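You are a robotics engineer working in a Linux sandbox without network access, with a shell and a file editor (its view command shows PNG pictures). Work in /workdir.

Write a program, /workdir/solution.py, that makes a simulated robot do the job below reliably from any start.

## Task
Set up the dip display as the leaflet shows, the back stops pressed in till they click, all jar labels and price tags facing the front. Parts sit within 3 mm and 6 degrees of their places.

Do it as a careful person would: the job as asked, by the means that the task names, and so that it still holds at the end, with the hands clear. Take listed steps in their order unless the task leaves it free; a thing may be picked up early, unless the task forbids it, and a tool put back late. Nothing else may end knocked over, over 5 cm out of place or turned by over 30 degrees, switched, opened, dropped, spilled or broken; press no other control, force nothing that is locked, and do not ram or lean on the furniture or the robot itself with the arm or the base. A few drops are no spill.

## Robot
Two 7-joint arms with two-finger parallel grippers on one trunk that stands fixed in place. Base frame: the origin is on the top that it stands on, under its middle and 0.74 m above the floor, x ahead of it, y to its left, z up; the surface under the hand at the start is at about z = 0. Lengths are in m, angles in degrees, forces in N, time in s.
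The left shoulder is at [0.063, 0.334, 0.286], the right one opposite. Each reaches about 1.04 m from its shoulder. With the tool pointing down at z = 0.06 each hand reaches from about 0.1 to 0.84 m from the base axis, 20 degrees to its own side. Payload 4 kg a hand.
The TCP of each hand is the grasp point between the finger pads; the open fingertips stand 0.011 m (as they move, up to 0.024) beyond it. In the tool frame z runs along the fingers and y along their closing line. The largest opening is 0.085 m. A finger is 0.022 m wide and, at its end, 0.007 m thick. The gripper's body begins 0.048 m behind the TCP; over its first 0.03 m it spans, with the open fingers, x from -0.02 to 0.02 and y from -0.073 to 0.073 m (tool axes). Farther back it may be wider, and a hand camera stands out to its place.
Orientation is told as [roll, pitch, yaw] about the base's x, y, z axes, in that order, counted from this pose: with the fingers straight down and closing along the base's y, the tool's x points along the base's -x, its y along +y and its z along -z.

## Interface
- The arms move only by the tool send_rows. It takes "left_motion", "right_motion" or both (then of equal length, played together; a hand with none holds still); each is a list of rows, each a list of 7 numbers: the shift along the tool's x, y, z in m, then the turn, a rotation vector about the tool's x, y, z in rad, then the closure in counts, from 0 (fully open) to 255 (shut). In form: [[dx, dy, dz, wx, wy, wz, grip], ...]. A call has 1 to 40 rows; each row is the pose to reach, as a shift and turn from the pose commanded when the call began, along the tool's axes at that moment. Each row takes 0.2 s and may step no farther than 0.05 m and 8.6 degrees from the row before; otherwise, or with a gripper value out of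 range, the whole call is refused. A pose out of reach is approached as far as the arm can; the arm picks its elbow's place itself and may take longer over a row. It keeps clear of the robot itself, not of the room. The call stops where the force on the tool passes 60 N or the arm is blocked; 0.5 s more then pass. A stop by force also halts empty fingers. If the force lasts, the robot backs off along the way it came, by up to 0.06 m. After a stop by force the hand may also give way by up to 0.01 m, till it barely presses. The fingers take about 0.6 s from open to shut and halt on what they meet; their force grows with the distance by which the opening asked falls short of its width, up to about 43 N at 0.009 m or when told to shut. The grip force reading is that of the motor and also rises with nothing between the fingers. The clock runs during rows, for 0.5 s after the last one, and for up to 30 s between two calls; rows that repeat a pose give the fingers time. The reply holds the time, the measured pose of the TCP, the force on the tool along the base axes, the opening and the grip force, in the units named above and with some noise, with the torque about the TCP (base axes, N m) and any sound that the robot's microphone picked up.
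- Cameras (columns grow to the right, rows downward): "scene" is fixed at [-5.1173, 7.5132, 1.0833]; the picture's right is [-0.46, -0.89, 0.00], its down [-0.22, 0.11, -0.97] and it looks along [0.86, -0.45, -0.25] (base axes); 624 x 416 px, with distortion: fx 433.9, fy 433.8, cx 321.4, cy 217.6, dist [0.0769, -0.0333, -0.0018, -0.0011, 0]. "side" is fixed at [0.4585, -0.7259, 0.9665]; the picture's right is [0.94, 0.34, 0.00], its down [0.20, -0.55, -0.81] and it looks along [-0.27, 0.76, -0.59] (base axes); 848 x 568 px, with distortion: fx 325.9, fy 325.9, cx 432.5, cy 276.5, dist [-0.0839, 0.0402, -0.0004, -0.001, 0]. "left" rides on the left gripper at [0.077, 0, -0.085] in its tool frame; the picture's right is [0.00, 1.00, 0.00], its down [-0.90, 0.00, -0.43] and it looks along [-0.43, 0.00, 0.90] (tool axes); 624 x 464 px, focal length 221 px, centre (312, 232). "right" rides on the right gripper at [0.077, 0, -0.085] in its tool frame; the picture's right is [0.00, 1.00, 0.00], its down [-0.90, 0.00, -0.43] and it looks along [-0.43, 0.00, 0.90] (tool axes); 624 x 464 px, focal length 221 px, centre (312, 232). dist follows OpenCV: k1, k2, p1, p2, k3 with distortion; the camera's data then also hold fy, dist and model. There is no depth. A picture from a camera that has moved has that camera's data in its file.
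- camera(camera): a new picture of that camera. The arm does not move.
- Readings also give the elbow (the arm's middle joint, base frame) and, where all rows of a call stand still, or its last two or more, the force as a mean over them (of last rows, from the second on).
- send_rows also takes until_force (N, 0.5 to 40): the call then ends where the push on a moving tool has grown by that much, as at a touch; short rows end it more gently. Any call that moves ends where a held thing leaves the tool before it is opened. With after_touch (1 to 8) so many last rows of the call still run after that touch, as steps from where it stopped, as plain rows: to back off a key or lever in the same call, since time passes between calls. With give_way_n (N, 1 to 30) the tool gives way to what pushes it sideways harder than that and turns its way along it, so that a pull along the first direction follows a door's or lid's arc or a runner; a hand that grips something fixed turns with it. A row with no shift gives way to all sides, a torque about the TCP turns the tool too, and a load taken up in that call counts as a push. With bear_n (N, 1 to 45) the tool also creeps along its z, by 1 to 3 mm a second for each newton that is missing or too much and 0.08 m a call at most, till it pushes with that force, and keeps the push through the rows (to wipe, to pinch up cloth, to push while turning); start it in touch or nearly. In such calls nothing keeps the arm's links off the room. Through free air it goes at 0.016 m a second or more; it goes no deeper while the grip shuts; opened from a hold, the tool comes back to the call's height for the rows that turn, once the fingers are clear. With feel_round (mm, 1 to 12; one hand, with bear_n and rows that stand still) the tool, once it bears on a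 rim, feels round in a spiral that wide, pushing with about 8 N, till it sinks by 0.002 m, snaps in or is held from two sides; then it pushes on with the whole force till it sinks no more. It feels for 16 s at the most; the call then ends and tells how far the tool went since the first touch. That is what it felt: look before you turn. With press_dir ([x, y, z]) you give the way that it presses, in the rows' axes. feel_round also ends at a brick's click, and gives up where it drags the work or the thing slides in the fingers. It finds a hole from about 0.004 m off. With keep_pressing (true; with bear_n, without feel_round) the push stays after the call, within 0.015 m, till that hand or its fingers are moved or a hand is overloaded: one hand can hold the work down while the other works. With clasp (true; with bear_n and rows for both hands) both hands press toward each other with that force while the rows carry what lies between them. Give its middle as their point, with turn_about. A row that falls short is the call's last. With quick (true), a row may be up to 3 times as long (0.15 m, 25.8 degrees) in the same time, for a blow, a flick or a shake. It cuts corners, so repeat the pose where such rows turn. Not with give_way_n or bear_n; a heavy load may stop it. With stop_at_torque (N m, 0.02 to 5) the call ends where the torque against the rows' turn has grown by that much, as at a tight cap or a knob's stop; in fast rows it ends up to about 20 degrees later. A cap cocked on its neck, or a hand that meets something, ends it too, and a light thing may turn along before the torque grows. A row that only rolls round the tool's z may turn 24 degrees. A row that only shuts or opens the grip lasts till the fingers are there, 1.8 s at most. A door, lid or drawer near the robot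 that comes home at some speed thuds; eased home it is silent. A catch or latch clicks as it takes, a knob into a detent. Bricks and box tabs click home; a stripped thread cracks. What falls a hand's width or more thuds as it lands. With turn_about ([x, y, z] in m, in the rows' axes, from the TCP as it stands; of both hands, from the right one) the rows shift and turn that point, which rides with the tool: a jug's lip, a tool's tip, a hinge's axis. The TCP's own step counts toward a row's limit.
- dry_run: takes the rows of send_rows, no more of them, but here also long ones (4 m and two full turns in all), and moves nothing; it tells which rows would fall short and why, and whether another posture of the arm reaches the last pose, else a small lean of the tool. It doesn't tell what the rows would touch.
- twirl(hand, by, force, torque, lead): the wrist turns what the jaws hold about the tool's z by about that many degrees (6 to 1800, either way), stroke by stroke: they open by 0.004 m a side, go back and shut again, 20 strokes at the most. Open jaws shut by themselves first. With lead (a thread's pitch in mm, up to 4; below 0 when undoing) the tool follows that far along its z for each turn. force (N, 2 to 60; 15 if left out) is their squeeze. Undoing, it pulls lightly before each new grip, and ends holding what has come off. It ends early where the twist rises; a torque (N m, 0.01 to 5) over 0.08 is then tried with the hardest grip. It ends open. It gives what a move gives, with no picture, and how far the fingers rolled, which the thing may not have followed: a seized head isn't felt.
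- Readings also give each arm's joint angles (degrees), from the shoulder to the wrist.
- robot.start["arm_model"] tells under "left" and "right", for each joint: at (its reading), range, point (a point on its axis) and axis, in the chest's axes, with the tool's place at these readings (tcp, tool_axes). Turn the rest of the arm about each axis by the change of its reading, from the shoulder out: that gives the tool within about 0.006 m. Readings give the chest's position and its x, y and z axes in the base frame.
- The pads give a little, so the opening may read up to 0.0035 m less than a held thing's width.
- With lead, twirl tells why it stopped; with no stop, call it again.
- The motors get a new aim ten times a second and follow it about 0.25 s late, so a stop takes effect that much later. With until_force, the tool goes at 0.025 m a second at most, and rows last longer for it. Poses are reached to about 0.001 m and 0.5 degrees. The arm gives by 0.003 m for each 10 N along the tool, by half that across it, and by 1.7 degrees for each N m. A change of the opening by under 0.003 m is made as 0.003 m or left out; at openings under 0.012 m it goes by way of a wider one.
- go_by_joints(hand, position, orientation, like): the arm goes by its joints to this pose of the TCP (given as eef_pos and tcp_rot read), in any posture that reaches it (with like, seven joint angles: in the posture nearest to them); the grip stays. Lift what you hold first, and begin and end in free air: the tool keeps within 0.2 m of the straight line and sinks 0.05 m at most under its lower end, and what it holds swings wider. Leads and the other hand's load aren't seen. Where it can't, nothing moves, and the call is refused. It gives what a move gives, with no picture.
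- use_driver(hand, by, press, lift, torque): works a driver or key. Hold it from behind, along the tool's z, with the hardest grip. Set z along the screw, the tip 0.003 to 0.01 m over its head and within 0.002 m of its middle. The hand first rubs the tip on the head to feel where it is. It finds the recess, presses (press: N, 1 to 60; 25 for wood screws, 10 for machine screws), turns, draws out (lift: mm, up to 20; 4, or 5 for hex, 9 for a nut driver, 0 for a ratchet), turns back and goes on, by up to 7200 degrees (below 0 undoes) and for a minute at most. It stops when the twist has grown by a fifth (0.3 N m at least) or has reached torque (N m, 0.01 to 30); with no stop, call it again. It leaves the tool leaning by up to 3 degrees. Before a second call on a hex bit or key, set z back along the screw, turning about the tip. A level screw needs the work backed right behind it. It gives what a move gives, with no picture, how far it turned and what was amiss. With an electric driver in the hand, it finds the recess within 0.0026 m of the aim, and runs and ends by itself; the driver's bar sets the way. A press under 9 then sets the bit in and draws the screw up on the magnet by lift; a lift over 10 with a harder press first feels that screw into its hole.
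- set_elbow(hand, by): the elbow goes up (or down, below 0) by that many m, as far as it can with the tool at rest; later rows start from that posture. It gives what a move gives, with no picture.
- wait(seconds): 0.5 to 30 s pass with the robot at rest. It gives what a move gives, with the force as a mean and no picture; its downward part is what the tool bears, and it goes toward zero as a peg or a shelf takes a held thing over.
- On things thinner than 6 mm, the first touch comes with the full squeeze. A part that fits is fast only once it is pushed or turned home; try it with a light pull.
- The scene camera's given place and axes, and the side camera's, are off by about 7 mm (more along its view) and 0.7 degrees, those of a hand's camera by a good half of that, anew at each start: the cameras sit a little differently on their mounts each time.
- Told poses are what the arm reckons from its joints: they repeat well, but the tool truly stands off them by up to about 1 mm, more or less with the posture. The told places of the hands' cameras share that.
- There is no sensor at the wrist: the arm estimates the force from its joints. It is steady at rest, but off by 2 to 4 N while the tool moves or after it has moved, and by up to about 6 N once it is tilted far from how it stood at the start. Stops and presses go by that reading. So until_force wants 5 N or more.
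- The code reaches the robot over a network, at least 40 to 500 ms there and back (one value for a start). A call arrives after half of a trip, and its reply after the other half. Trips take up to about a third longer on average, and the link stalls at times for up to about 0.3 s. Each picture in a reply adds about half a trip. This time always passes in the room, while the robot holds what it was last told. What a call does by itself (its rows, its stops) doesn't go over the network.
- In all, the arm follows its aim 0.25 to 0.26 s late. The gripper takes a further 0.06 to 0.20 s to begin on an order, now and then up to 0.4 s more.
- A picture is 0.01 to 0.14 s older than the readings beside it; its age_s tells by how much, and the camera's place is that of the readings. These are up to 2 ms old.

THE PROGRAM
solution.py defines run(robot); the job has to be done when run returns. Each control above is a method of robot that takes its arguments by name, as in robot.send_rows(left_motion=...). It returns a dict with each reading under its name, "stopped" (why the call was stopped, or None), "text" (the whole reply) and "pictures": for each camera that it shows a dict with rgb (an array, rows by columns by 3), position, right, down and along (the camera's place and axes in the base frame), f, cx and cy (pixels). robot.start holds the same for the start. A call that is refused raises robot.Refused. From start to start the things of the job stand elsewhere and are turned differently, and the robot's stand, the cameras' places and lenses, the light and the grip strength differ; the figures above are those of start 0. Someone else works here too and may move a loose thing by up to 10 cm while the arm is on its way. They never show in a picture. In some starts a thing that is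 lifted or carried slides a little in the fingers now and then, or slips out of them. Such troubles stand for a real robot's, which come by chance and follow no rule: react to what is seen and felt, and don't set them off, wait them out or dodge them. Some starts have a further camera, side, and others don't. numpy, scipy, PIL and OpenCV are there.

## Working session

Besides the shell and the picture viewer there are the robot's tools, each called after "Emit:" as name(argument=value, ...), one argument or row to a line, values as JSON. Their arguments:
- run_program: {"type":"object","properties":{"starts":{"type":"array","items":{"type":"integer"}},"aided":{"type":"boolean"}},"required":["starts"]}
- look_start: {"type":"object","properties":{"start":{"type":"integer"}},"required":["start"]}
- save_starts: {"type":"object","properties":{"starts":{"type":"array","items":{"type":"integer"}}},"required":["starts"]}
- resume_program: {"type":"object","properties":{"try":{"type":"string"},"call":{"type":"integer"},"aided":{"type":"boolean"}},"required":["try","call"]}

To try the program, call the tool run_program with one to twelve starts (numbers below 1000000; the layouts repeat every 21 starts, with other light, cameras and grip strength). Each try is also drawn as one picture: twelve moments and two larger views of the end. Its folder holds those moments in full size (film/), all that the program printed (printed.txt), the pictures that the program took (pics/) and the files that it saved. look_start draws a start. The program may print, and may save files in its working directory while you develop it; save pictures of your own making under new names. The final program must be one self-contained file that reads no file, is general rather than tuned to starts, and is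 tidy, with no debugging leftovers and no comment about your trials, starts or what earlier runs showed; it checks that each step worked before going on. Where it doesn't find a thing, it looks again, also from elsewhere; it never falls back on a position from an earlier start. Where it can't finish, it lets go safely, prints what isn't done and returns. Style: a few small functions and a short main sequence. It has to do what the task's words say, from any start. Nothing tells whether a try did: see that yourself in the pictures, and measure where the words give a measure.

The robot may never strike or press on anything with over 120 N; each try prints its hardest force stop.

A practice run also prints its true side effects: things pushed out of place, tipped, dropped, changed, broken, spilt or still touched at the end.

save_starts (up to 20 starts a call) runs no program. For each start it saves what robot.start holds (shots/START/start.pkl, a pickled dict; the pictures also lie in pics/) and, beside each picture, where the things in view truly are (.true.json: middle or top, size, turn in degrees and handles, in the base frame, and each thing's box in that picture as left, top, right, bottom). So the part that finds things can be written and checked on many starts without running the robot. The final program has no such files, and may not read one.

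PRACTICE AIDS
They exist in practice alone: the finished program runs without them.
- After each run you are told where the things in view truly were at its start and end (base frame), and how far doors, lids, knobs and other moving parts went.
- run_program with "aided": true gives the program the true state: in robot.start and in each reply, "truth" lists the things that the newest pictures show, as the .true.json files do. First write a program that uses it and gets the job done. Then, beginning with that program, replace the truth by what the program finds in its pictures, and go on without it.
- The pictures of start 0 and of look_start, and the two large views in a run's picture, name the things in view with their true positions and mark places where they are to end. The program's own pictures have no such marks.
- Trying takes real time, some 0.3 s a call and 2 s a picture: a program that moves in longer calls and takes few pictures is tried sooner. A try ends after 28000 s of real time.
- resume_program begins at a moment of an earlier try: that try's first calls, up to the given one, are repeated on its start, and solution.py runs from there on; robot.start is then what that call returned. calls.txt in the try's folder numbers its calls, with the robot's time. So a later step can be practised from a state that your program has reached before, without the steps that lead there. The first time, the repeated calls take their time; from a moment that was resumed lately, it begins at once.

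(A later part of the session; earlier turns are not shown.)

```bash
cd /workdir && cat src/b_arm.py src/d_plan.py
```

```text
# ---------------------------------------------------------------- arms

DOWN = np.diag([1., -1, -1])
LENS = frame([0.077, 0, -0.085], np.array([-0.4307, 0, 0.9025]), np.array([-0.9025, 0, -0.4307]))
WIDEST = 0.085
SLIDE = dict(divider=0.03, fence=0.017, stop=0.028, jar=0.013, tag=0.012, flag=0.035)  # till a part leaves the pads


@functools.cache
def bare_hand(gap_mm):
    return Scene([Body('hand', pose(), solids=gripper(gap_mm))])


def line(start, goal, step=0.04):
    """Poses along the straight way to a goal, as far apart as rows may be."""
    far, turn = apart(start, goal)
    n = int(np.ceil(max(far / step, turn / 8) - 1e-6))
    return [start @ untwist(twist(inv(start) @ goal) * k / n) for k in range(1, n + 1)]


class Arm:
    """One arm: its readings, what it can reach, and its moves."""

    def __init__(self, robot, name):
        model = robot.start['arm_model'][name]
        points = np.vstack([model['point'], model['tcp']]) + robot.start['chest position']
        self.robot, self.name, self.sense = robot, name, np.sign(model['axis'][0][2])
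        self.shoulder = np.r_[points[0, :2], points[1, 2]]
        self.upper, self.fore, self.length = (np.linalg.norm(points[i] - points[i + 2]) for i in (1, 3, 5))
        self.rest = self.unchart([70 * np.sign(self.shoulder[1]), 0.36, 0.34, 0, 0, 0])
        self.mount, self.gain = np.eye(4), np.ones(3, np.float32)
        self.closure, self.clicked = 0, False
        self.held = self.grasp = self.width = None
        self.read(robot.start)

    def read(self, reply):
        turn = Rotation.from_euler('xyz', reply[f'{self.name}_tcp_rot'], degrees=True).as_matrix()
        self.pose = pose(reply[f'{self.name}_eef_pos'], turn @ np.diag([-1., 1, -1]))
        self.gap, self.joints = reply[f'{self.name}_finger_gap'], reply[f'{self.name}_joint angles']
        self.force, self.elbow = np.array(reply[f'{self.name}_ft_force']), np.array(reply[f'{self.name}_elbow'])
        self.clicked = self.clicked or any(sound in reply['text'] for sound in ('snap', 'click'))
        if self.held:
            self.held.pose = self.pose @ inv(self.grasp)
            if self.gap < 0.4 * self.width:
                part, self.held = self.held, None
                raise Lost(part, 'has slipped out of the fingers')
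        return reply

    @property
    def idle(self):
        return apart(self.pose, self.rest)[0] < 0.02

    def wrist(self, tool):
        return tool[:3, 3] - self.length * tool[:3, 2]

    def bodies(self):
        """The hand and the two long links, as they stand now."""
        links = [Body('link', frame(a, b - a, np.cross(b - a, [0.1, 0.2, 1])))
                 for a, b in ((self.shoulder, self.elbow), (self.elbow, self.wrist(self.pose)))]
        return [Body('hand', self.pose, solids=gripper(round(self.gap / MM)))] + links

    def load(self):
        """The hand with what it holds, as gripped and as far down as that may slide, in the tool frame."""
        bodies = [Body('hand', pose(), solids=gripper(round(self.gap / MM)))]
        if self.held:
            bodies += [self.held.at(inv(self.pose) @ shifted(self.held.pose, -Z * by)) for by in (0, SLIDE[self.held.kind])]
        return Scene(bodies)

    def chart(self, tool):
        """A tool pose as the wrist's bearing and distance, the TCP's height, and the tool's lean and spin."""
        out = self.wrist(tool) - self.shoulder
        bearing = np.degrees(np.arctan2(out[1], out[0]))
        local = pose(turn=-Z * bearing) @ tool
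        lean = np.cross(-Z, local[:3, 2])
        lean *= angle(-Z, local[:3, 2]) / max(np.linalg.norm(lean), 1e-9)
        return np.array([bearing, np.hypot(*out[:2]), tool[2, 3], *lean[:2], yaw_of(pose(turn=-lean) @ local)])

    def unchart(self, chart):
        bearing, radius, height, lean_x, lean_y, spin = chart
        tool = pose(turn=Z * bearing) @ pose(turn=[lean_x, lean_y, 0]) @ pose(turn=Z * spin) @ pose(turn=DOWN)
        tool[:3, 3] = self.shoulder + heading(bearing) * radius + self.length * tool[:3, 2]
        tool[2, 3] = height
        return tool

    def posture(self, tool):
        """Joint angles and elbow place for a tool pose with the elbow up; None if it is out of reach."""
        out = self.wrist(tool) - self.shoulder
        far = np.linalg.norm(out)
        if not 0.25 < far < 0.72:
            return None
        bend = np.degrees(np.arccos((far ** 2 - self.upper ** 2 - self.fore ** 2) / (2 * self.upper * self.fore)))
        lift = np.degrees(np.arccos((far ** 2 + self.upper ** 2 - self.fore ** 2) / (2 * self.upper * far)))
        bearing, tilt = np.degrees(np.arctan2(out[1], out[0])), angle(out, Z) - lift
        hand = (pose(turn=-Y * (tilt + bend)) @ pose(turn=-Z * bearing) @ tool)[:3, :3]
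        roll, flex, spin = np.degrees(np.arctan2(hand[1, 2], hand[0, 2])), angle(hand[:, 2], Z), \
            np.degrees(np.arctan2(-hand[2, 1], hand[2, 0]))
        elbow = self.shoulder + self.upper * (np.sin(np.radians(tilt)) * heading(bearing) + np.cos(np.radians(tilt)) * Z)
        return [self.sense * bearing, tilt, 0, bend, -self.sense * roll, flex, -self.sense * spin], elbow

    def strain(self, tool):
        """How awkward a tool pose is: about 0 if easy, inf if out of reach."""
        posture = self.posture(tool)
        if posture is None:
            return np.inf
        _, _, _, bend, roll, flex, spin = np.abs(posture[0])
        over = np.array([(bend - 125) / 18.7, (42 - bend) / 20, (flex - 95) / 17, (30 - flex) / 30, (roll - 60) / 60,
                         (spin - 125) / 42, (abs(self.chart(tool)[5]) - 125) / 42]).clip(0)
        return np.inf if over.max() > 1 else (over ** 2).sum() + max(0, 80 - bend) / 100

    def links_clear(self, tool, scene):
        """Whether the elbow and the forearm keep off the scene."""
        posture = self.posture(tool)
        return posture is None or scene.distance(np.linspace(posture[1], self.wrist(tool), 8), 0.07) > 0.06

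    def rows(self, path):
        """Rows along a path; their turns go on past half a turn."""
        rows, turn = [], np.zeros(3)
        for six in (twist(inv(self.pose) @ p) for p in path):
            turns = six[3:], six[3:] - 2 * np.pi * unit(six[3:] + 1e-12)
            turn = min(turns, key=lambda t: np.linalg.norm(t - turn))
            rows.append([*six[:3].tolist(), *turn.tolist(), self.closure])
        return rows

    def can_follow(self, path):
        reply = self.robot.dry_run(**{f'{self.name}_motion': self.rows(path)})
        return 'fall short' not in reply['text']

    def send(self, path, **options):
        return self.read(self.robot.send_rows(**{f'{self.name}_motion': self.rows(path)}, **options))

    def move(self, goal, step=0.04):
        self.follow(line(self.pose, goal, step))

    def follow(self, path):
        for first in range(0, len(path), 20):
            piece = path[first:first + 20]
            reply = self.send(piece)
            far, turn = apart(self.pose, piece[-1])
            if reply['stopped'] or far > 0.008 or turn > 3:
                raise Trouble(f'the {self.name} hand did not get through: {reply["stopped"] or "out of reach"}')

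    def settle(self, goal):
        """Move to a goal and take out what the arm falls short."""
        for _ in range(3):
            self.move(goal)
            far, turn = apart(self.pose, goal)
            if far < 0.00025 and turn < 0.2:
                break

    def nudge(self, by):
        """Shift the commanded pose, which differs from the measured one while the tool bears on something."""
        return self.send(line(self.pose, shifted(self.pose, by)) or [self.pose])

    def probe(self, goal, force):
        """Go slowly toward a goal till the tool meets this force; how far short it ended."""
        step = max(0.005, apart(self.pose, goal)[0] / 39)
        stopped = self.send(line(self.pose, goal, step) or [goal], until_force=force)['stopped']
        short = apart(self.pose, goal)[0]
        if short > 0.002 and not stopped:
            self.nudge(self.pose[:3, 3] - goal[:3, 3])
        return short

    def fingers(self, gap):
        closure = int(np.clip(round(255 * (1 - gap / WIDEST)), 0, 255))
        if closure != self.closure:
            self.closure = closure
            self.send([self.pose] * 2)

    def raise_elbow(self):
        """Plans count on the elbow being up, and rows let it wander."""
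        posture = self.posture(self.pose)
        if posture and posture[1][2] - self.elbow[2] > 0.015:
            self.read(self.robot.set_elbow(hand=self.name, by=float(posture[1][2] - self.elbow[2])))

    def arc(self, start, goal, bulge):
        """Poses from start to goal round the shoulder, turning the way that the last joint allows."""
        a, b = self.chart(start), self.chart(goal)
        wound = self.sense * (self.joints[6] + self.joints[4] * np.cos(np.radians(self.joints[5])))
        a[5] += 360 * round((wound - a[5]) / 360)

        def poses(n):
            return [self.unchart(a + (b - a) * t + np.eye(6)[1] * bulge * 4 * t * (1 - t))
                    for t in np.linspace(0, 1, n + 1)]

        longest = max(max(apart(p, q) / np.array([0.035, 7])) for p, q in itertools.pairwise(poses(8)))
        return poses(int(8 * longest) + 1)

    def travel(self, goal, things, robot):
        """Rise, cross over at the least height that clears the things and the robot, and come down to the goal."""
        self.raise_elbow()
        load = self.load()
        near = min(robot.clearance(load, p, 0.01) for p in (self.pose, goal)) - 0.002
        if apart(self.pose, goal)[0] < 0.012 and apart(self.pose, goal)[1] < 5:
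            return self.move(goal)
        for bulge, slant in ((0, 0), (0, 0.5), (-0.07, 0), (0.07, 0), (0.07, 0.5)):
            for height in min(self.pose[2, 3], goal[2, 3]) + np.r_[0:0.2:0.02, 0.2:0.31:0.05]:
                start, end = (shifted(p, (Z - slant * p[:3, 2] * [1, 1, 0]) * max(0, height - p[2, 3]))
                              for p in (self.pose, goal))
                path = self.arc(start, end, bulge)
                if all(things.clearance(load, p) > 0.015 and robot.clearance(load, p, 0.01) > near
                       and self.links_clear(p, things) for p in path):
                    if self.can_follow(path[::len(path) // 30 + 1] + [end, goal]):
                        self.move(start)
                        self.follow(path[1:])
                        return self.descend(goal)
                    break
        return self.swing(goal)

    def swing(self, goal):
        """Change the arm's posture high above the table, then come down to the goal."""
        high = 0.36 if self.held else 0.3
        self.move(shifted(self.pose, Z * max(0, high - 0.06 - self.pose[2, 3])))
        above = next((p for p in (shifted(goal, Z * max(0, h - goal[2, 3])) for h in (high, 0.25, 0.2))
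                      if self.posture(p)), None)
        if above is None:
            raise Trouble(f'the {self.name} hand finds no way')
        turn = Rotation.from_matrix(above[:3, :3] @ np.diag([-1., 1, -1])).as_euler('xyz', degrees=True)
        try:
            self.read(self.robot.go_by_joints(hand=self.name, position=above[:3, 3].tolist(), orientation=turn.tolist(),
                                              like=[float(q) for q in self.posture(above)[0]]))
        except self.robot.Refused as why:
            raise Trouble(f'the {self.name} hand finds no way: {why}')
        self.descend(goal)

    def descend(self, goal):
        """Come down to a goal; slowly with a part in hand, which may hang lower than it did."""
        if not self.held:
            self.move(goal)
        elif self.pose[2, 3] > goal[2, 3] + 0.002:
            self.probe(goal, 12)


# ---------------------------------------------------------------- grasps

# Ways to pinch each kind: closing axis, width, points between the pads, their distance from the fingertips, cost.
PINCHES = dict(
    divider=[(Y, 4, [(0, 0, 32)], 10, 0), (Y, 4, [(x, 0, 34) for x in (-30, 30)], 10, 1),
             (Y, 4, [(x, 0, 34) for x in (-55, 55)], 10, 2.5), (Z, 40, [(x, 0, 32) for x in (-28, 0, 28)], 1, 2)],
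    fence=[(X, 4, [(0, 0, 26)], 9, 0), (X, 4, [(0, y, 28) for y in (0, -68, 68)], 8, 2.5),
           (Z, 34, [(0, y, 17) for y in (-45, 0, 45)], 1, 2)],
    stop=[(Y, 12, [(1, 0, 36)], 10, 0), (Y, 12, [(4, 0, 32), (2, 0, 42), (7, 0, 34)], 8, 1),
          (Y, 44, [(-14.5, 0, 45), (-14.5, 0, 57)], 0.5, 4), (X, 3, [(-14.5, y, 52) for y in (-20, 20)], 8, 3),
          (X, 3, [(-14.5, y, 57) for y in (-22, 22)], 5, 4)],
    press=[(Y, 0, [(2, 0, 54)], 0, 0), (X, 0, [(-2, 0, 54)], 0, 0)],
    tag=[(X, 9, [(0, 0, 36)], 6, 0), (X, 9, [(0, y, 36) for y in (-12, 12)], 6, 0.7),
         (X, 9, [(0, y, 36) for y in (-22, 22)], 6, 1.5), (Y, 56, [(0, 0, 32), (0, 0, 34), (1.5, 0, 34)], 2, 1.5),
         (Y, 56, [(x, 0, 37) for x in (0, 1.5)], 2, 4), (Y, 56, [(0, 0, 24)], 0.5, 3),
         (Z, 42, [(0, y, 21) for y in (-14, 0, 14)], 3, 3)],
    flag=[(X, 4, [(0, 0, 130)], 10, 0), (X, 4, [(0, y, 135) for y in (-25, 25)], 10, 2),
          (Y, 12, [(0, 0, z) for z in (50, 75)], 1, 3)],
    jar=[(heading(a), w, [(0, 0, z)], depth, cost) for a in range(0, 180, 15)
         for w, z, depth, cost in ((46, 67, 6.5, 0), (54, 35, 10, 3))])
TWO_FACED = ('divider', 'fence', 'flag')
BACK = 0.045


class Grasp:
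    """A tool pose in a part's frame, with the width between the fingers."""

    def __init__(self, where, width, cost):
        self.pose, self.width, self.cost = where, width, cost
        self.opening = width + (0.005 if width > 0.055 else 0.010 if width > 0.005 else 0.012)

    def hand(self, opened=True):
        return bare_hand(round((self.opening if opened else self.width) / MM))


@functools.cache
def grasps(kind):
    out = []
    for closing, width, points, depth, cost in PINCHES[kind]:
        for point, lean, side in itertools.product(points, range(2, 360, 5) if kind == 'tag' else range(0, 360, 10), (-1, 1)):
            along = apply(pose(turn=closing * lean), X if closing[2] else -Z)
            place = np.array(point) * MM + along * (depth * MM - tip(width * MM))
            out.append(Grasp(frame(place, along, side * closing), width * MM, cost))
    return out


def backed(tool, by=BACK):
    return shifted(tool, -by * tool[:3, 2])


def effort(arm, grasp, where):
    """The cost of a grasp on a part at a pose, as far as the arm goes."""
    tool = where @ grasp.pose
    lean = angle(tool[:3, 2], -Z)
    return np.inf if lean > 70 else (lean / 25) ** 2 + 2 * arm.strain(tool)


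def tightness(arm, grasp, part, where, scene):
    """The cost of the narrowest gap while the hand comes to or leaves a part at a pose; inf if it can't."""
    tool = where @ grasp.pose
    hovers = backed(tool), shifted(tool, Z * 0.03), shifted(tool, Z * 0.09)
    if max(map(arm.strain, hovers)) == np.inf or not arm.links_clear(tool, scene):
        return np.inf
    opened = [backed(tool, by) for by in (0, 0.015, 0.03, BACK)] + [shifted(hovers[0], Z * 0.04)]
    itself = Scene([part.at(where)])
    ways = ([(itself, grasp.hand(), p) for p in opened[:2]] + [(scene, grasp.hand(), p) for p in opened]
            + [(scene, grasp.hand(False), p) for p in hovers[1:]])
    least = 0.005
    for others, hand, place in ways:
        gap = others.clearance(hand, place, least)
        least = least if others is itself and gap > MM else gap
        if least < 0:
            return np.inf
    return 2 * (1 - least / 0.005) ** 2 + 10 * max(0, 1 - least / 0.0015)


def choices(arms, part, ends, most, banned=()):
    """The best few (cost, arm, grasp) that suit a part at each (pose, scene) of `ends`."""
    cheap = [(g.cost + arm.idle + sum(effort(arm, g, where) for where, _ in ends), arm, g) for arm in arms for g in grasps(part.kind)
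             if (arm, g) not in banned]
    found = []
    for cost, arm, grasp in sorted((c for c in cheap if c[0] < np.inf), key=lambda c: c[0]):
        if len(found) >= most and cost > found[most - 1][0]:
            break
        for where, scene in ends:
            cost = cost + tightness(arm, grasp, part, where, scene) if cost < np.inf else cost
        if cost < np.inf:
            found = sorted(found + [(cost, arm, grasp)], key=lambda c: c[0])
    return found[:most]


def releases(kind, goal):
    """Poses at which to let a part go. A tag may be tipped forward, for room beside the jars, and drop home."""
    if kind != 'tag':
        return [goal, goal @ pose(turn=Z * 180)] if kind in TWO_FACED else [goal]
    mouth = pose(Z * 0.011)
    return [goal @ mouth @ pose(turn=-Y * tipped) @ inv(mouth) @ pose(Z * short)
            for tipped, short in ((0, 0), (0, 0.005), (3, 0.003), (0, 0.007), (6, 0.005))]


def stands(part, room):
    """Poses at which a part can be left for a new grip: free holes for a stop, the bare table for a jar or a tag."""
    others = [b for b in room.things + room.frame if b is not part and b.kind != 'table']
    if part.kind == 'stop':
        holes = [room.one(holder).pose @ place for holder in ('base', 'board') for kind, _, place in SEATS[holder]
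                 if kind == 'stop']
        return [h for h in holes if all(apart(h, b.pose)[0] > 0.02 for b in room.things if b.kind == 'stop')]
    scene = Scene(others)
    spots = [np.array([x, y, 0]) for x in np.arange(0.16, 0.46, 0.04) for y in np.arange(-0.28, 0.29, 0.04)]
    room_round = [scene.distance(np.array([spot + Z * z for z in (0.005, 0.06)]), 0.11) for spot in spots]
    best = []
    for k in np.argsort([abs(spot[1]) / 10 - free for spot, free in zip(spots, room_round)]):
        if room_round[k] > 0.05 and all(np.linalg.norm(spots[k] - other) > 0.1 for other in best):
            best.append(spots[k])
    yaws = dict(tag=(0, -60, 60), jar=(0, 120, -120)).get(part.kind, ())
    return [pose(spot, Z * yaw) for spot in best[:3] for yaw in yaws]


def next_move(room, parts, goal):
    """The best (part, arm, grasp, pose to leave it at) toward a goal: there at once, or by way of a stand."""
    def hop(part, start, ends):
        scene = room.scene(part)
        options = [(cost + 0.4 * k * (part.kind == 'tag'), part, arm, grasp, end) for k, end in enumerate(ends)
                   for cost, arm, grasp in choices(room.arms, part, [(start, scene), (end, scene)], 1, room.banned)]
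        return min(options, key=lambda o: o[0], default=(np.inf,))

    best = min((hop(part, part.pose, releases(part.kind, goal)) for part in parts), key=lambda o: o[0])
    for part in parts if best[0] > 9 else ():
        for stand in stands(part, room):
            first = hop(part, part.pose, [stand])
            if first[0] + 3 < best[0]:
                cost = first[0] + hop(part, stand, releases(part.kind, goal))[0] + 3
                best = (cost, *first[1:]) if cost < best[0] else best
    return best


def viewpoint(arm, target, far, scene, dislike):
    """The best (cost, arm, tool pose) for seeing a point from about this far; `dislike` rates a camera pose."""
    options = []
    leans = [Z * 0] + [heading(a) * 25 for a in range(0, 360, 90)]
    for yaw, lean, slant, more in itertools.product(range(0, 360, 20), leans, (15, 45), (0, 0.04, 0.08)):
        turn = pose(turn=lean) @ pose(turn=Z * yaw) @ pose(turn=DOWN)
        tool = shifted(turn, target - apply(turn, LENS[:3, 3] + (far + more) * apply(pose(turn=-Y * slant), Z)))
        options.append((2 * arm.strain(tool) + dislike(tool @ LENS) + 15 * more + apart(arm.pose, tool)[1] / 120, tool))
    hand = bare_hand(round(WIDEST / MM))
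    for cost, tool in sorted((o for o in options if o[0] < np.inf), key=lambda o: o[0]):
        eye = apply(tool, LENS[:3, 3])
        if (scene.clearance(hand, tool) > 0.018 and arm.links_clear(tool, scene)
                and scene.distance(np.linspace(eye, target, 12)[:6], 0.01) > 0):
            return cost, arm, tool
    return np.inf, arm, None
```

```bash
cd /workdir && cat src/c_see.py
```

```text
# ---------------------------------------------------------------- pictures

CELL = 0.004
LABEL = 80  # a jar's label reaches this many degrees to either side of its front
TABLE = Body('table', pose())


def features(rgb):
    """Log colours in which hue counts for more than brightness."""
    logs = np.log(np.maximum(rgb, 0) + 20)
    return logs - 0.55 * logs.mean(-1, keepdims=True)


class View:
    """One picture of a hand's camera. `blockers` are the robot's parts as they stood then."""

    def __init__(self, picture, arm, blockers):
        axes = np.stack([picture['right'], picture['down'], picture['along']], 1)
        self.told = pose(picture['position'], Rotation.from_matrix(axes).as_matrix())
        self.arm, self.blockers = arm, blockers
        self.f, self.centre = picture['f'], np.array([picture['cx'], picture['cy']]) - 0.5
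        self.rgb = cv2.GaussianBlur(picture['rgb'].astype(np.float32), (0, 0), 0.6)
        self.size = np.array(self.rgb.shape[1::-1])

    @property
    def pose(self):
        return self.told @ self.arm.mount

    def pixels(self, points):
        local = apply(inv(self.pose), points)
        return local[..., :2] / np.maximum(local[..., 2:], 1e-4) * self.f + self.centre

    def rays(self, pixels):
        flat = (pixels - self.centre) / self.f
        return unit(np.c_[flat, np.ones(len(flat))] @ self.pose[:3, :3].T)

    def inside(self, pixels, rim=3):
        return ((pixels > rim) & (pixels < self.size - 1 - rim)).all(-1)

    def colours(self, pixels):
        """The white-balanced colours at a grid of pixels."""
        grid = pixels.astype(np.float32)
        return self.arm.gain * cv2.remap(self.rgb, grid[..., 0], grid[..., 1], cv2.INTER_CUBIC,
                                         borderMode=cv2.BORDER_REPLICATE)

    def unblocked(self):
        grid = np.stack(np.meshgrid(*(np.arange(n // 8) * 8 + 3.5 for n in self.size)), -1)
        free = Scene(self.blockers).cast(self.pose[:3, 3], self.rays(grid.reshape(-1, 2)))[1] < 0
        return cv2.erode(free.reshape(grid.shape[:2]).astype(np.uint8), np.ones((2, 2))) > 0

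    def shows(self, pixels):
        """Which pixels lie in the picture and are not hidden by the robot."""
        cells = np.clip(pixels, 0, self.size - 1).astype(int) // 8
        return self.inside(pixels) & self.unblocked[cells[..., 1], cells[..., 0]]


def grid_over(low, high, step):
    xs, ys = (np.arange(a, b + step / 2, step) for a, b in zip(low, high))
    return np.stack(np.meshgrid(xs, ys, [0.], indexing='ij'), -1)[:, :, 0]


def white_balance(arm, views):
    """Scale the camera's colours so that the bare table between the arms has its known tint."""
    pixels = [v.pixels(grid_over((0.1, -0.3), (0.4, 0.3), 0.01)) for v in views]
    seen = np.vstack([v.colours(p)[v.shows(p)] for v, p in zip(views, pixels)])
    logs = features(seen)
    crowd = (np.linalg.norm(logs[:, None] - logs[::10], axis=2) < 0.04).sum(1)
    arm.gain = arm.gain * TINTS['table'] / np.median(seen[np.linalg.norm(logs - logs[crowd.argmax()], axis=1) < 0.08], 0)


def layers(bodies, ground):
    """Bodies seen from straight above: the height, colour features and places of each patch of one colour."""
    scene = Scene(bodies)
    places = grid_over(scene.low.min(0)[:2] - 0.01, scene.high.max(0)[:2] + 0.01, 0.001).reshape(-1, 3)
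    rays = unit(places - Z * 100)
    depth, _, tints = Scene(bodies + [ground]).cast(Z * 100, rays)
    keys = np.c_[((100 + depth * rays[:, 2]) / 0.005).round(), (tints / 25).round()]
    out = []
    for key in np.unique(keys[np.isfinite(keys).all(1)], axis=0):
        own = (keys == key).all(1)
        if own.sum() > 80:
            out.append((key[0] * 0.005, features(tints[own].mean(0)), places[own]))
    return out


def search(views, bodies, low, high, yaws, ground=TABLE):
    """Slide and turn bodies over a region; the (match, pose) of the best places, the best first."""
    grid, patches, maps = grid_over(low, high, CELL), layers(bodies, ground), {}
    for height in {p[0] for p in patches}:
        maps[height] = np.zeros((*grid.shape[:2], 5), np.float32)
        for view in views:
            pixels, sight = view.pixels(grid + Z * height), view.pose[:3, 3] - grid
            logs, weight = features(view.colours(pixels)), view.shows(pixels) * unit(sight)[..., 2] ** 4
            maps[height] += weight[..., None] * np.dstack([logs, (logs ** 2).sum(-1), np.ones(grid.shape[:2])])
    reach = int(max(np.linalg.norm(p[2], axis=1).max() for p in patches) / CELL) + 1
    bins = (np.arange(-reach, reach + 2) - 0.5) * CELL
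    shares = np.array([len(p[2]) ** 0.5 for p in patches])
    tints, matches = np.array([p[1] for p in patches]), []
    for yaw in yaws:
        kernels = [np.histogram2d(*apply(pose(turn=Z * yaw), p[2])[:, :2].T, (bins, bins))[0] / len(p[2]) for p in patches]
        sums = np.array([share / shares.sum() * cv2.filter2D(maps[p[0]], -1, k, borderType=cv2.BORDER_CONSTANT)
                         for p, k, share in zip(patches, kernels, shares)])
        count = sums[..., 4].sum(0).clip(0.01)
        sums /= count[..., None]
        seen, wanted = sums[..., :3].sum(0), np.tensordot(sums[..., 4], tints, (0, 0))
        together = np.einsum('lxyc,lc->xy', sums[..., :3], tints) - (seen * wanted).sum(-1)
        spread = (sums[..., 3].sum(0) + np.tensordot(sums[..., 4], (tints ** 2).sum(1), (0, 0))
                  - (seen ** 2).sum(-1) - (wanted ** 2).sum(-1))
        trust = (count - 0.01) / (count + 0.04)
        matches.append(2 * together / (spread.clip(1e-3) + ((seen - wanted) ** 2).sum(-1)) * trust)
    best, turn = np.max(matches, 0), np.argmax(matches, 0)
    peaks = np.argwhere((best == maximum_filter(best, 11)) & (best > 0.1))
    return sorted(((best[i, j], pose(grid[i, j], Z * yaws[turn[i, j]])) for i, j in peaks), key=lambda p: -p[0])[:40]


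class Edges:
    """The edges that some bodies should show in a view, and where the picture has them."""

    def __init__(self, view, bodies, others, reach):
        scene, eye = Scene(bodies + others + view.blockers), view.pose[:3, 3]
        rows = []
        for i, (solid, body) in enumerate(zip(scene.solids, scene.owners)):
            if solid.crisp and body in bodies:
                planes = scene.planes[i][solid.faces]
                front = planes[..., :3] @ eye + planes[..., 3] > 0
                sharp = (planes[:, 0, :3] * planes[:, 1, :3]).sum(1) < 0.8
                keep = front.any(1) & (sharp | ~front.all(1))
                rows.append(np.c_[apply(body.pose, solid.points), solid.along @ body.pose[:3, :3].T,
                                  np.full(len(keep), i)][keep])
        rows = np.vstack(rows)
        rows = rows[view.inside(view.pixels(rows[:, :3]), 5)]
        sight = rows[:, :3] - eye
        rows = rows[scene.cast(eye, unit(sight), rows[:, 6].astype(int))[0] > np.linalg.norm(sight, axis=1) - MM]
        pixels = view.pixels(rows[:, :3])
        across = unit((view.pixels(rows[:, :3] + rows[:, 3:6] * 1e-4) - pixels) @ [[0, 1], [-1, 0]] + 1e-12)
        sides = [scene.cast(eye, view.rays(pixels + s * across))[2] for s in (-1, 1, -3.5, 3.5)]
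        step = sides[1] - sides[0]
        keep = (np.linalg.norm(step, axis=1) > 35) & np.isfinite(sides[2] + sides[3]).all(1)
        self.view, self.points, self.across, self.expected = view, rows[keep, :3], across[keep], keep.sum()
        self.found, self.strong = pixels[keep], np.zeros(self.expected, bool)
        if self.expected:
            self.trace(step[keep], reach)

    def trace(self, step, reach):
        """Look across each edge for the expected step in colour, the nearer the better."""
        offsets = np.arange(-reach - 1, reach + 1.01, 0.5)
        colours = self.view.colours(self.found[:, None] + offsets[:, None] * self.across[:, None])
        slope = colours[:, 2:] - colours[:, :-2]
        rise = (slope * unit(step)[:, None]).sum(-1)
        rise -= 0.5 * np.linalg.norm(slope - rise[..., None] * unit(step)[:, None], axis=-1)
        peaked = (rise[:, 1:-1] >= rise[:, :-2]) & (rise[:, 1:-1] >= rise[:, 2:])
        size = np.linalg.norm(step, axis=1)
        worth = peaked * np.minimum(rise[:, 1:-1], 0.4 * size[:, None]) * (1 - 0.5 * (offsets[2:-2] / reach) ** 2)
        k, i = worth.argmax(1) + 1, np.arange(len(step))
        before, top, after = rise[i, k - 1], rise[i, k], rise[i, k + 1]
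        offset = offsets[k + 1] + 0.25 * (before - after) / np.minimum(before - 2 * top + after, -1e-6)
        self.strong = worth.max(1) > np.maximum(0.06 * size, 3)
        self.found = self.found + (self.strong * offset)[:, None] * self.across

    def misses(self, change=np.eye(4)):
        return ((self.view.pixels(apply(change, self.points)) - self.found) * self.across).sum(1)[self.strong]


def match(views, bodies, others):
    """The share of the bodies' edges that the views show in their places, and how many there should be."""
    edges = [Edges(v, bodies, others, 2) for v in views]
    expected = sum(e.expected for e in edges)
    return sum((np.abs(e.misses()) < 1).sum() for e in edges) / max(expected, 1), expected


def clarity(view, bodies, others):
    """How much of some bodies a view shows, and how near."""
    return match([view], bodies, others)[1] / np.linalg.norm(view.pose[:3, 3] - bodies[0].pose[:3, 3]) ** 2


def colour_of(views, body, others):
    """Which of the lanes' colours the top of a jar or a tag has."""
    top, scene, hue = apply(body.pose, Z * body.solids[0].corners[:, 2].max()), Scene(others), np.zeros(3)
    for view in views:
        sight, pixel = top - view.pose[:3, 3], view.pixels(top[None, None])
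        if view.shows(pixel) and scene.cast(view.pose[:3, 3], unit(sight)[None])[0] > np.linalg.norm(sight):
            hue += np.log(view.colours(pixel)[0, 0].clip(1)) / (sight @ sight)
    return max(LANES, key=lambda c: unit(np.log(TINTS[c]) - np.log(TINTS[c]).mean()) @ hue)


def solve(residuals, spread):
    """The robust least-squares change, each part of it held back by its prior spread."""
    return spread * least_squares(lambda x: residuals(x * spread), np.zeros(len(spread)), loss='cauchy', max_nfev=12,
                                  xtol=1e-3, ftol=1e-3).x


def spreads(shift, turn):
    """Six prior spreads from mm and degrees, each one number or three."""
    return np.r_[np.ones(3) * shift * MM, np.radians(np.ones(3) * turn)] + 1e-7


def fit(views, bodies, others, spread, reaches=(5, 3, 2), axes=None):
    """Move bodies as one till their edges lie on those of the views. `spread` counts along `axes`."""
    axes = pose(bodies[0].pose[:3, 3]) if axes is None else axes
    total = np.zeros(6)
    for reach in reaches:
        edges = [Edges(v, bodies, others, reach) for v in views]

        def change(six):
            return axes @ untwist(total + six) @ inv(untwist(total)) @ inv(axes)

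        six = solve(lambda x: np.concatenate([e.misses(change(x)) / (0.25 * reach) for e in edges]
                                             + [0.6 * (total + x) / spread]), spread)
        for body in bodies:
            body.pose = change(six) @ body.pose
        total += six
    return match(views, bodies, others)


def calibrate(arms, views, base, others):
    """Find how each camera sits on its hand, and the base's place with that, from views of the base."""
    spread = np.r_[spreads(4, 0.5), spreads(4, 0.5), spreads((5, 5, 0), (0, 0, 2))]
    for reach in (9, 6, 4, 3, 2, 2):
        edges = [Edges(v, [base], others, reach) for v in views]
        mounts, place = np.concatenate([twist(arm.mount) for arm in arms]), base.pose

        def residuals(x):
            for arm, six in zip(arms, (mounts + x[:12]).reshape(2, 6)):
                arm.mount = untwist(six)
            base.pose = place @ untwist(x[12:])
            return np.concatenate([e.misses(base.pose @ inv(place)) / (0.25 * reach) for e in edges]
                                  + [np.r_[mounts + x[:12], x[12:]] / spread])

        residuals(solve(residuals, spread))
    return min(match([v for v in views if v.arm is arm], [base], others)[0] for arm in arms)


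def crispness(view, body, poses):
    """For each of many poses near a body's own: how clearly the view shows an outline there, of whatever colours."""
    scene, eye, rows = Scene([body]), view.pose[:3, 3], []
    for i, solid in enumerate(body.solids):
        front = scene.planes[i][solid.faces] @ np.r_[eye, 1] > 0
        sight = apply(body.pose, solid.points) - eye
        alone = scene.cast(eye, unit(sight), np.full(len(sight), i))[0] > np.linalg.norm(sight, axis=1) + 0.003
        rows.append(np.stack([solid.points, solid.points + solid.along * 1e-4])[:, alone & (front[:, 0] != front[:, 1])])
    pixels, ahead = view.pixels(np.concatenate(rows, 1)[:, None] @ poses[:, :3, :3].transpose(0, 2, 1) + poses[:, None, :3, 3])
    along = unit(ahead - pixels + 1e-12)
    steps = [np.linalg.norm(np.log((view.colours(pixels + way).clip(0) + 20) / (view.colours(pixels - way).clip(0) + 20)), axis=-1)
             for way in (along @ [[0, 1], [-1, 0]], along)]
    excess = steps[0] - steps[1]
    return np.where(view.shows(pixels), excess / (np.abs(excess) + 0.06), 0.25).mean(1)


def hanging(view, arm):
    """The pose of a held part that may have slid and swung between the pads."""
    pad = arm.pose @ pose(Z * (tip(arm.gap) - 0.006))
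    down = -pad[2, :3] * [1, 0, 1]
    best = np.array([15., 0, 0])
    for steps, counts in (((1.5, 1.5, 2), (13, 4, 25)), ((0.4, 0.4, 0.3), (4, 4, 6))):
        moves = best + list(itertools.product(*(np.arange(-n, n + 1) * s for s, n in zip(steps, counts))))
        poses = np.array([pad @ pose(turn=Y * swing) @ pose((down * slide + np.cross(Y, down) * aside) * MM)
                          for slide, aside, swing in moves]) @ inv(pad) @ arm.held.pose
        k = (crispness(view, arm.held, poses) - np.abs(moves) @ [0.001, 0.004, 0.001]).argmax()
        best = moves[k]
    return poses[k]


def label_profile(view, jar, others):
    """For each degree round a jar: how much the view shows pale label rather than glass, and the weight of that."""
    normals = np.array([heading(a) for a in range(360)])
    points = apply(jar.pose, normals * 0.027 + np.arange(18, 43, 3)[:, None, None] * MM * Z)
    sight, pixels = points - view.pose[:3, 3], view.pixels(points)
    far = np.linalg.norm(sight, axis=2)
    facing = (-unit(sight) * (normals @ jar.pose[:3, :3].T)).sum(-1).clip(0.35)
    free = Scene(others).cast(view.pose[:3, 3], unit(sight).reshape(-1, 3))[0].reshape(far.shape) > far
    free = cv2.erode(np.tile(free & view.shows(pixels), 3).astype(np.uint8), np.ones((3, 9)))[:, 360:720]
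    weight = free * ((facing - 0.4) / 0.25).clip(0, 1) * (0.25 / far) ** 2
    glass = 22 + 190 * (1 - facing) ** 2  # its blue grows at a slant, where it mirrors the table
    pale = (view.colours(pixels)[..., 2] - glass) / (145 - glass)
    return np.array([(((pale - 0.45) / 0.25).clip(-1, 1) * weight).mean(0), weight.mean(0)])


def read_label(jar):
    """Turn a jar's pose to its label as seen so far; how well each of the label's two ends was seen."""
    pale, off = jar.label[0] / (jar.label[1] + 0.3), np.abs((np.arange(360) - np.arange(360)[:, None]) % 360 - 180)
    turn = ((LABEL - off).clip(-3, 3) @ pale).argmax()
    jar.pose, jar.label = jar.pose @ pose(turn=Z * turn), np.roll(jar.label, -turn, 1)
    ends = [np.roll(pale, -turn - 180 - side * LABEL)[side * np.r_[-12:-3, 4:13]] for side in (-1, 1)]
    return [min(end[:9].mean(), -end[9:].mean()) for end in ends]
```

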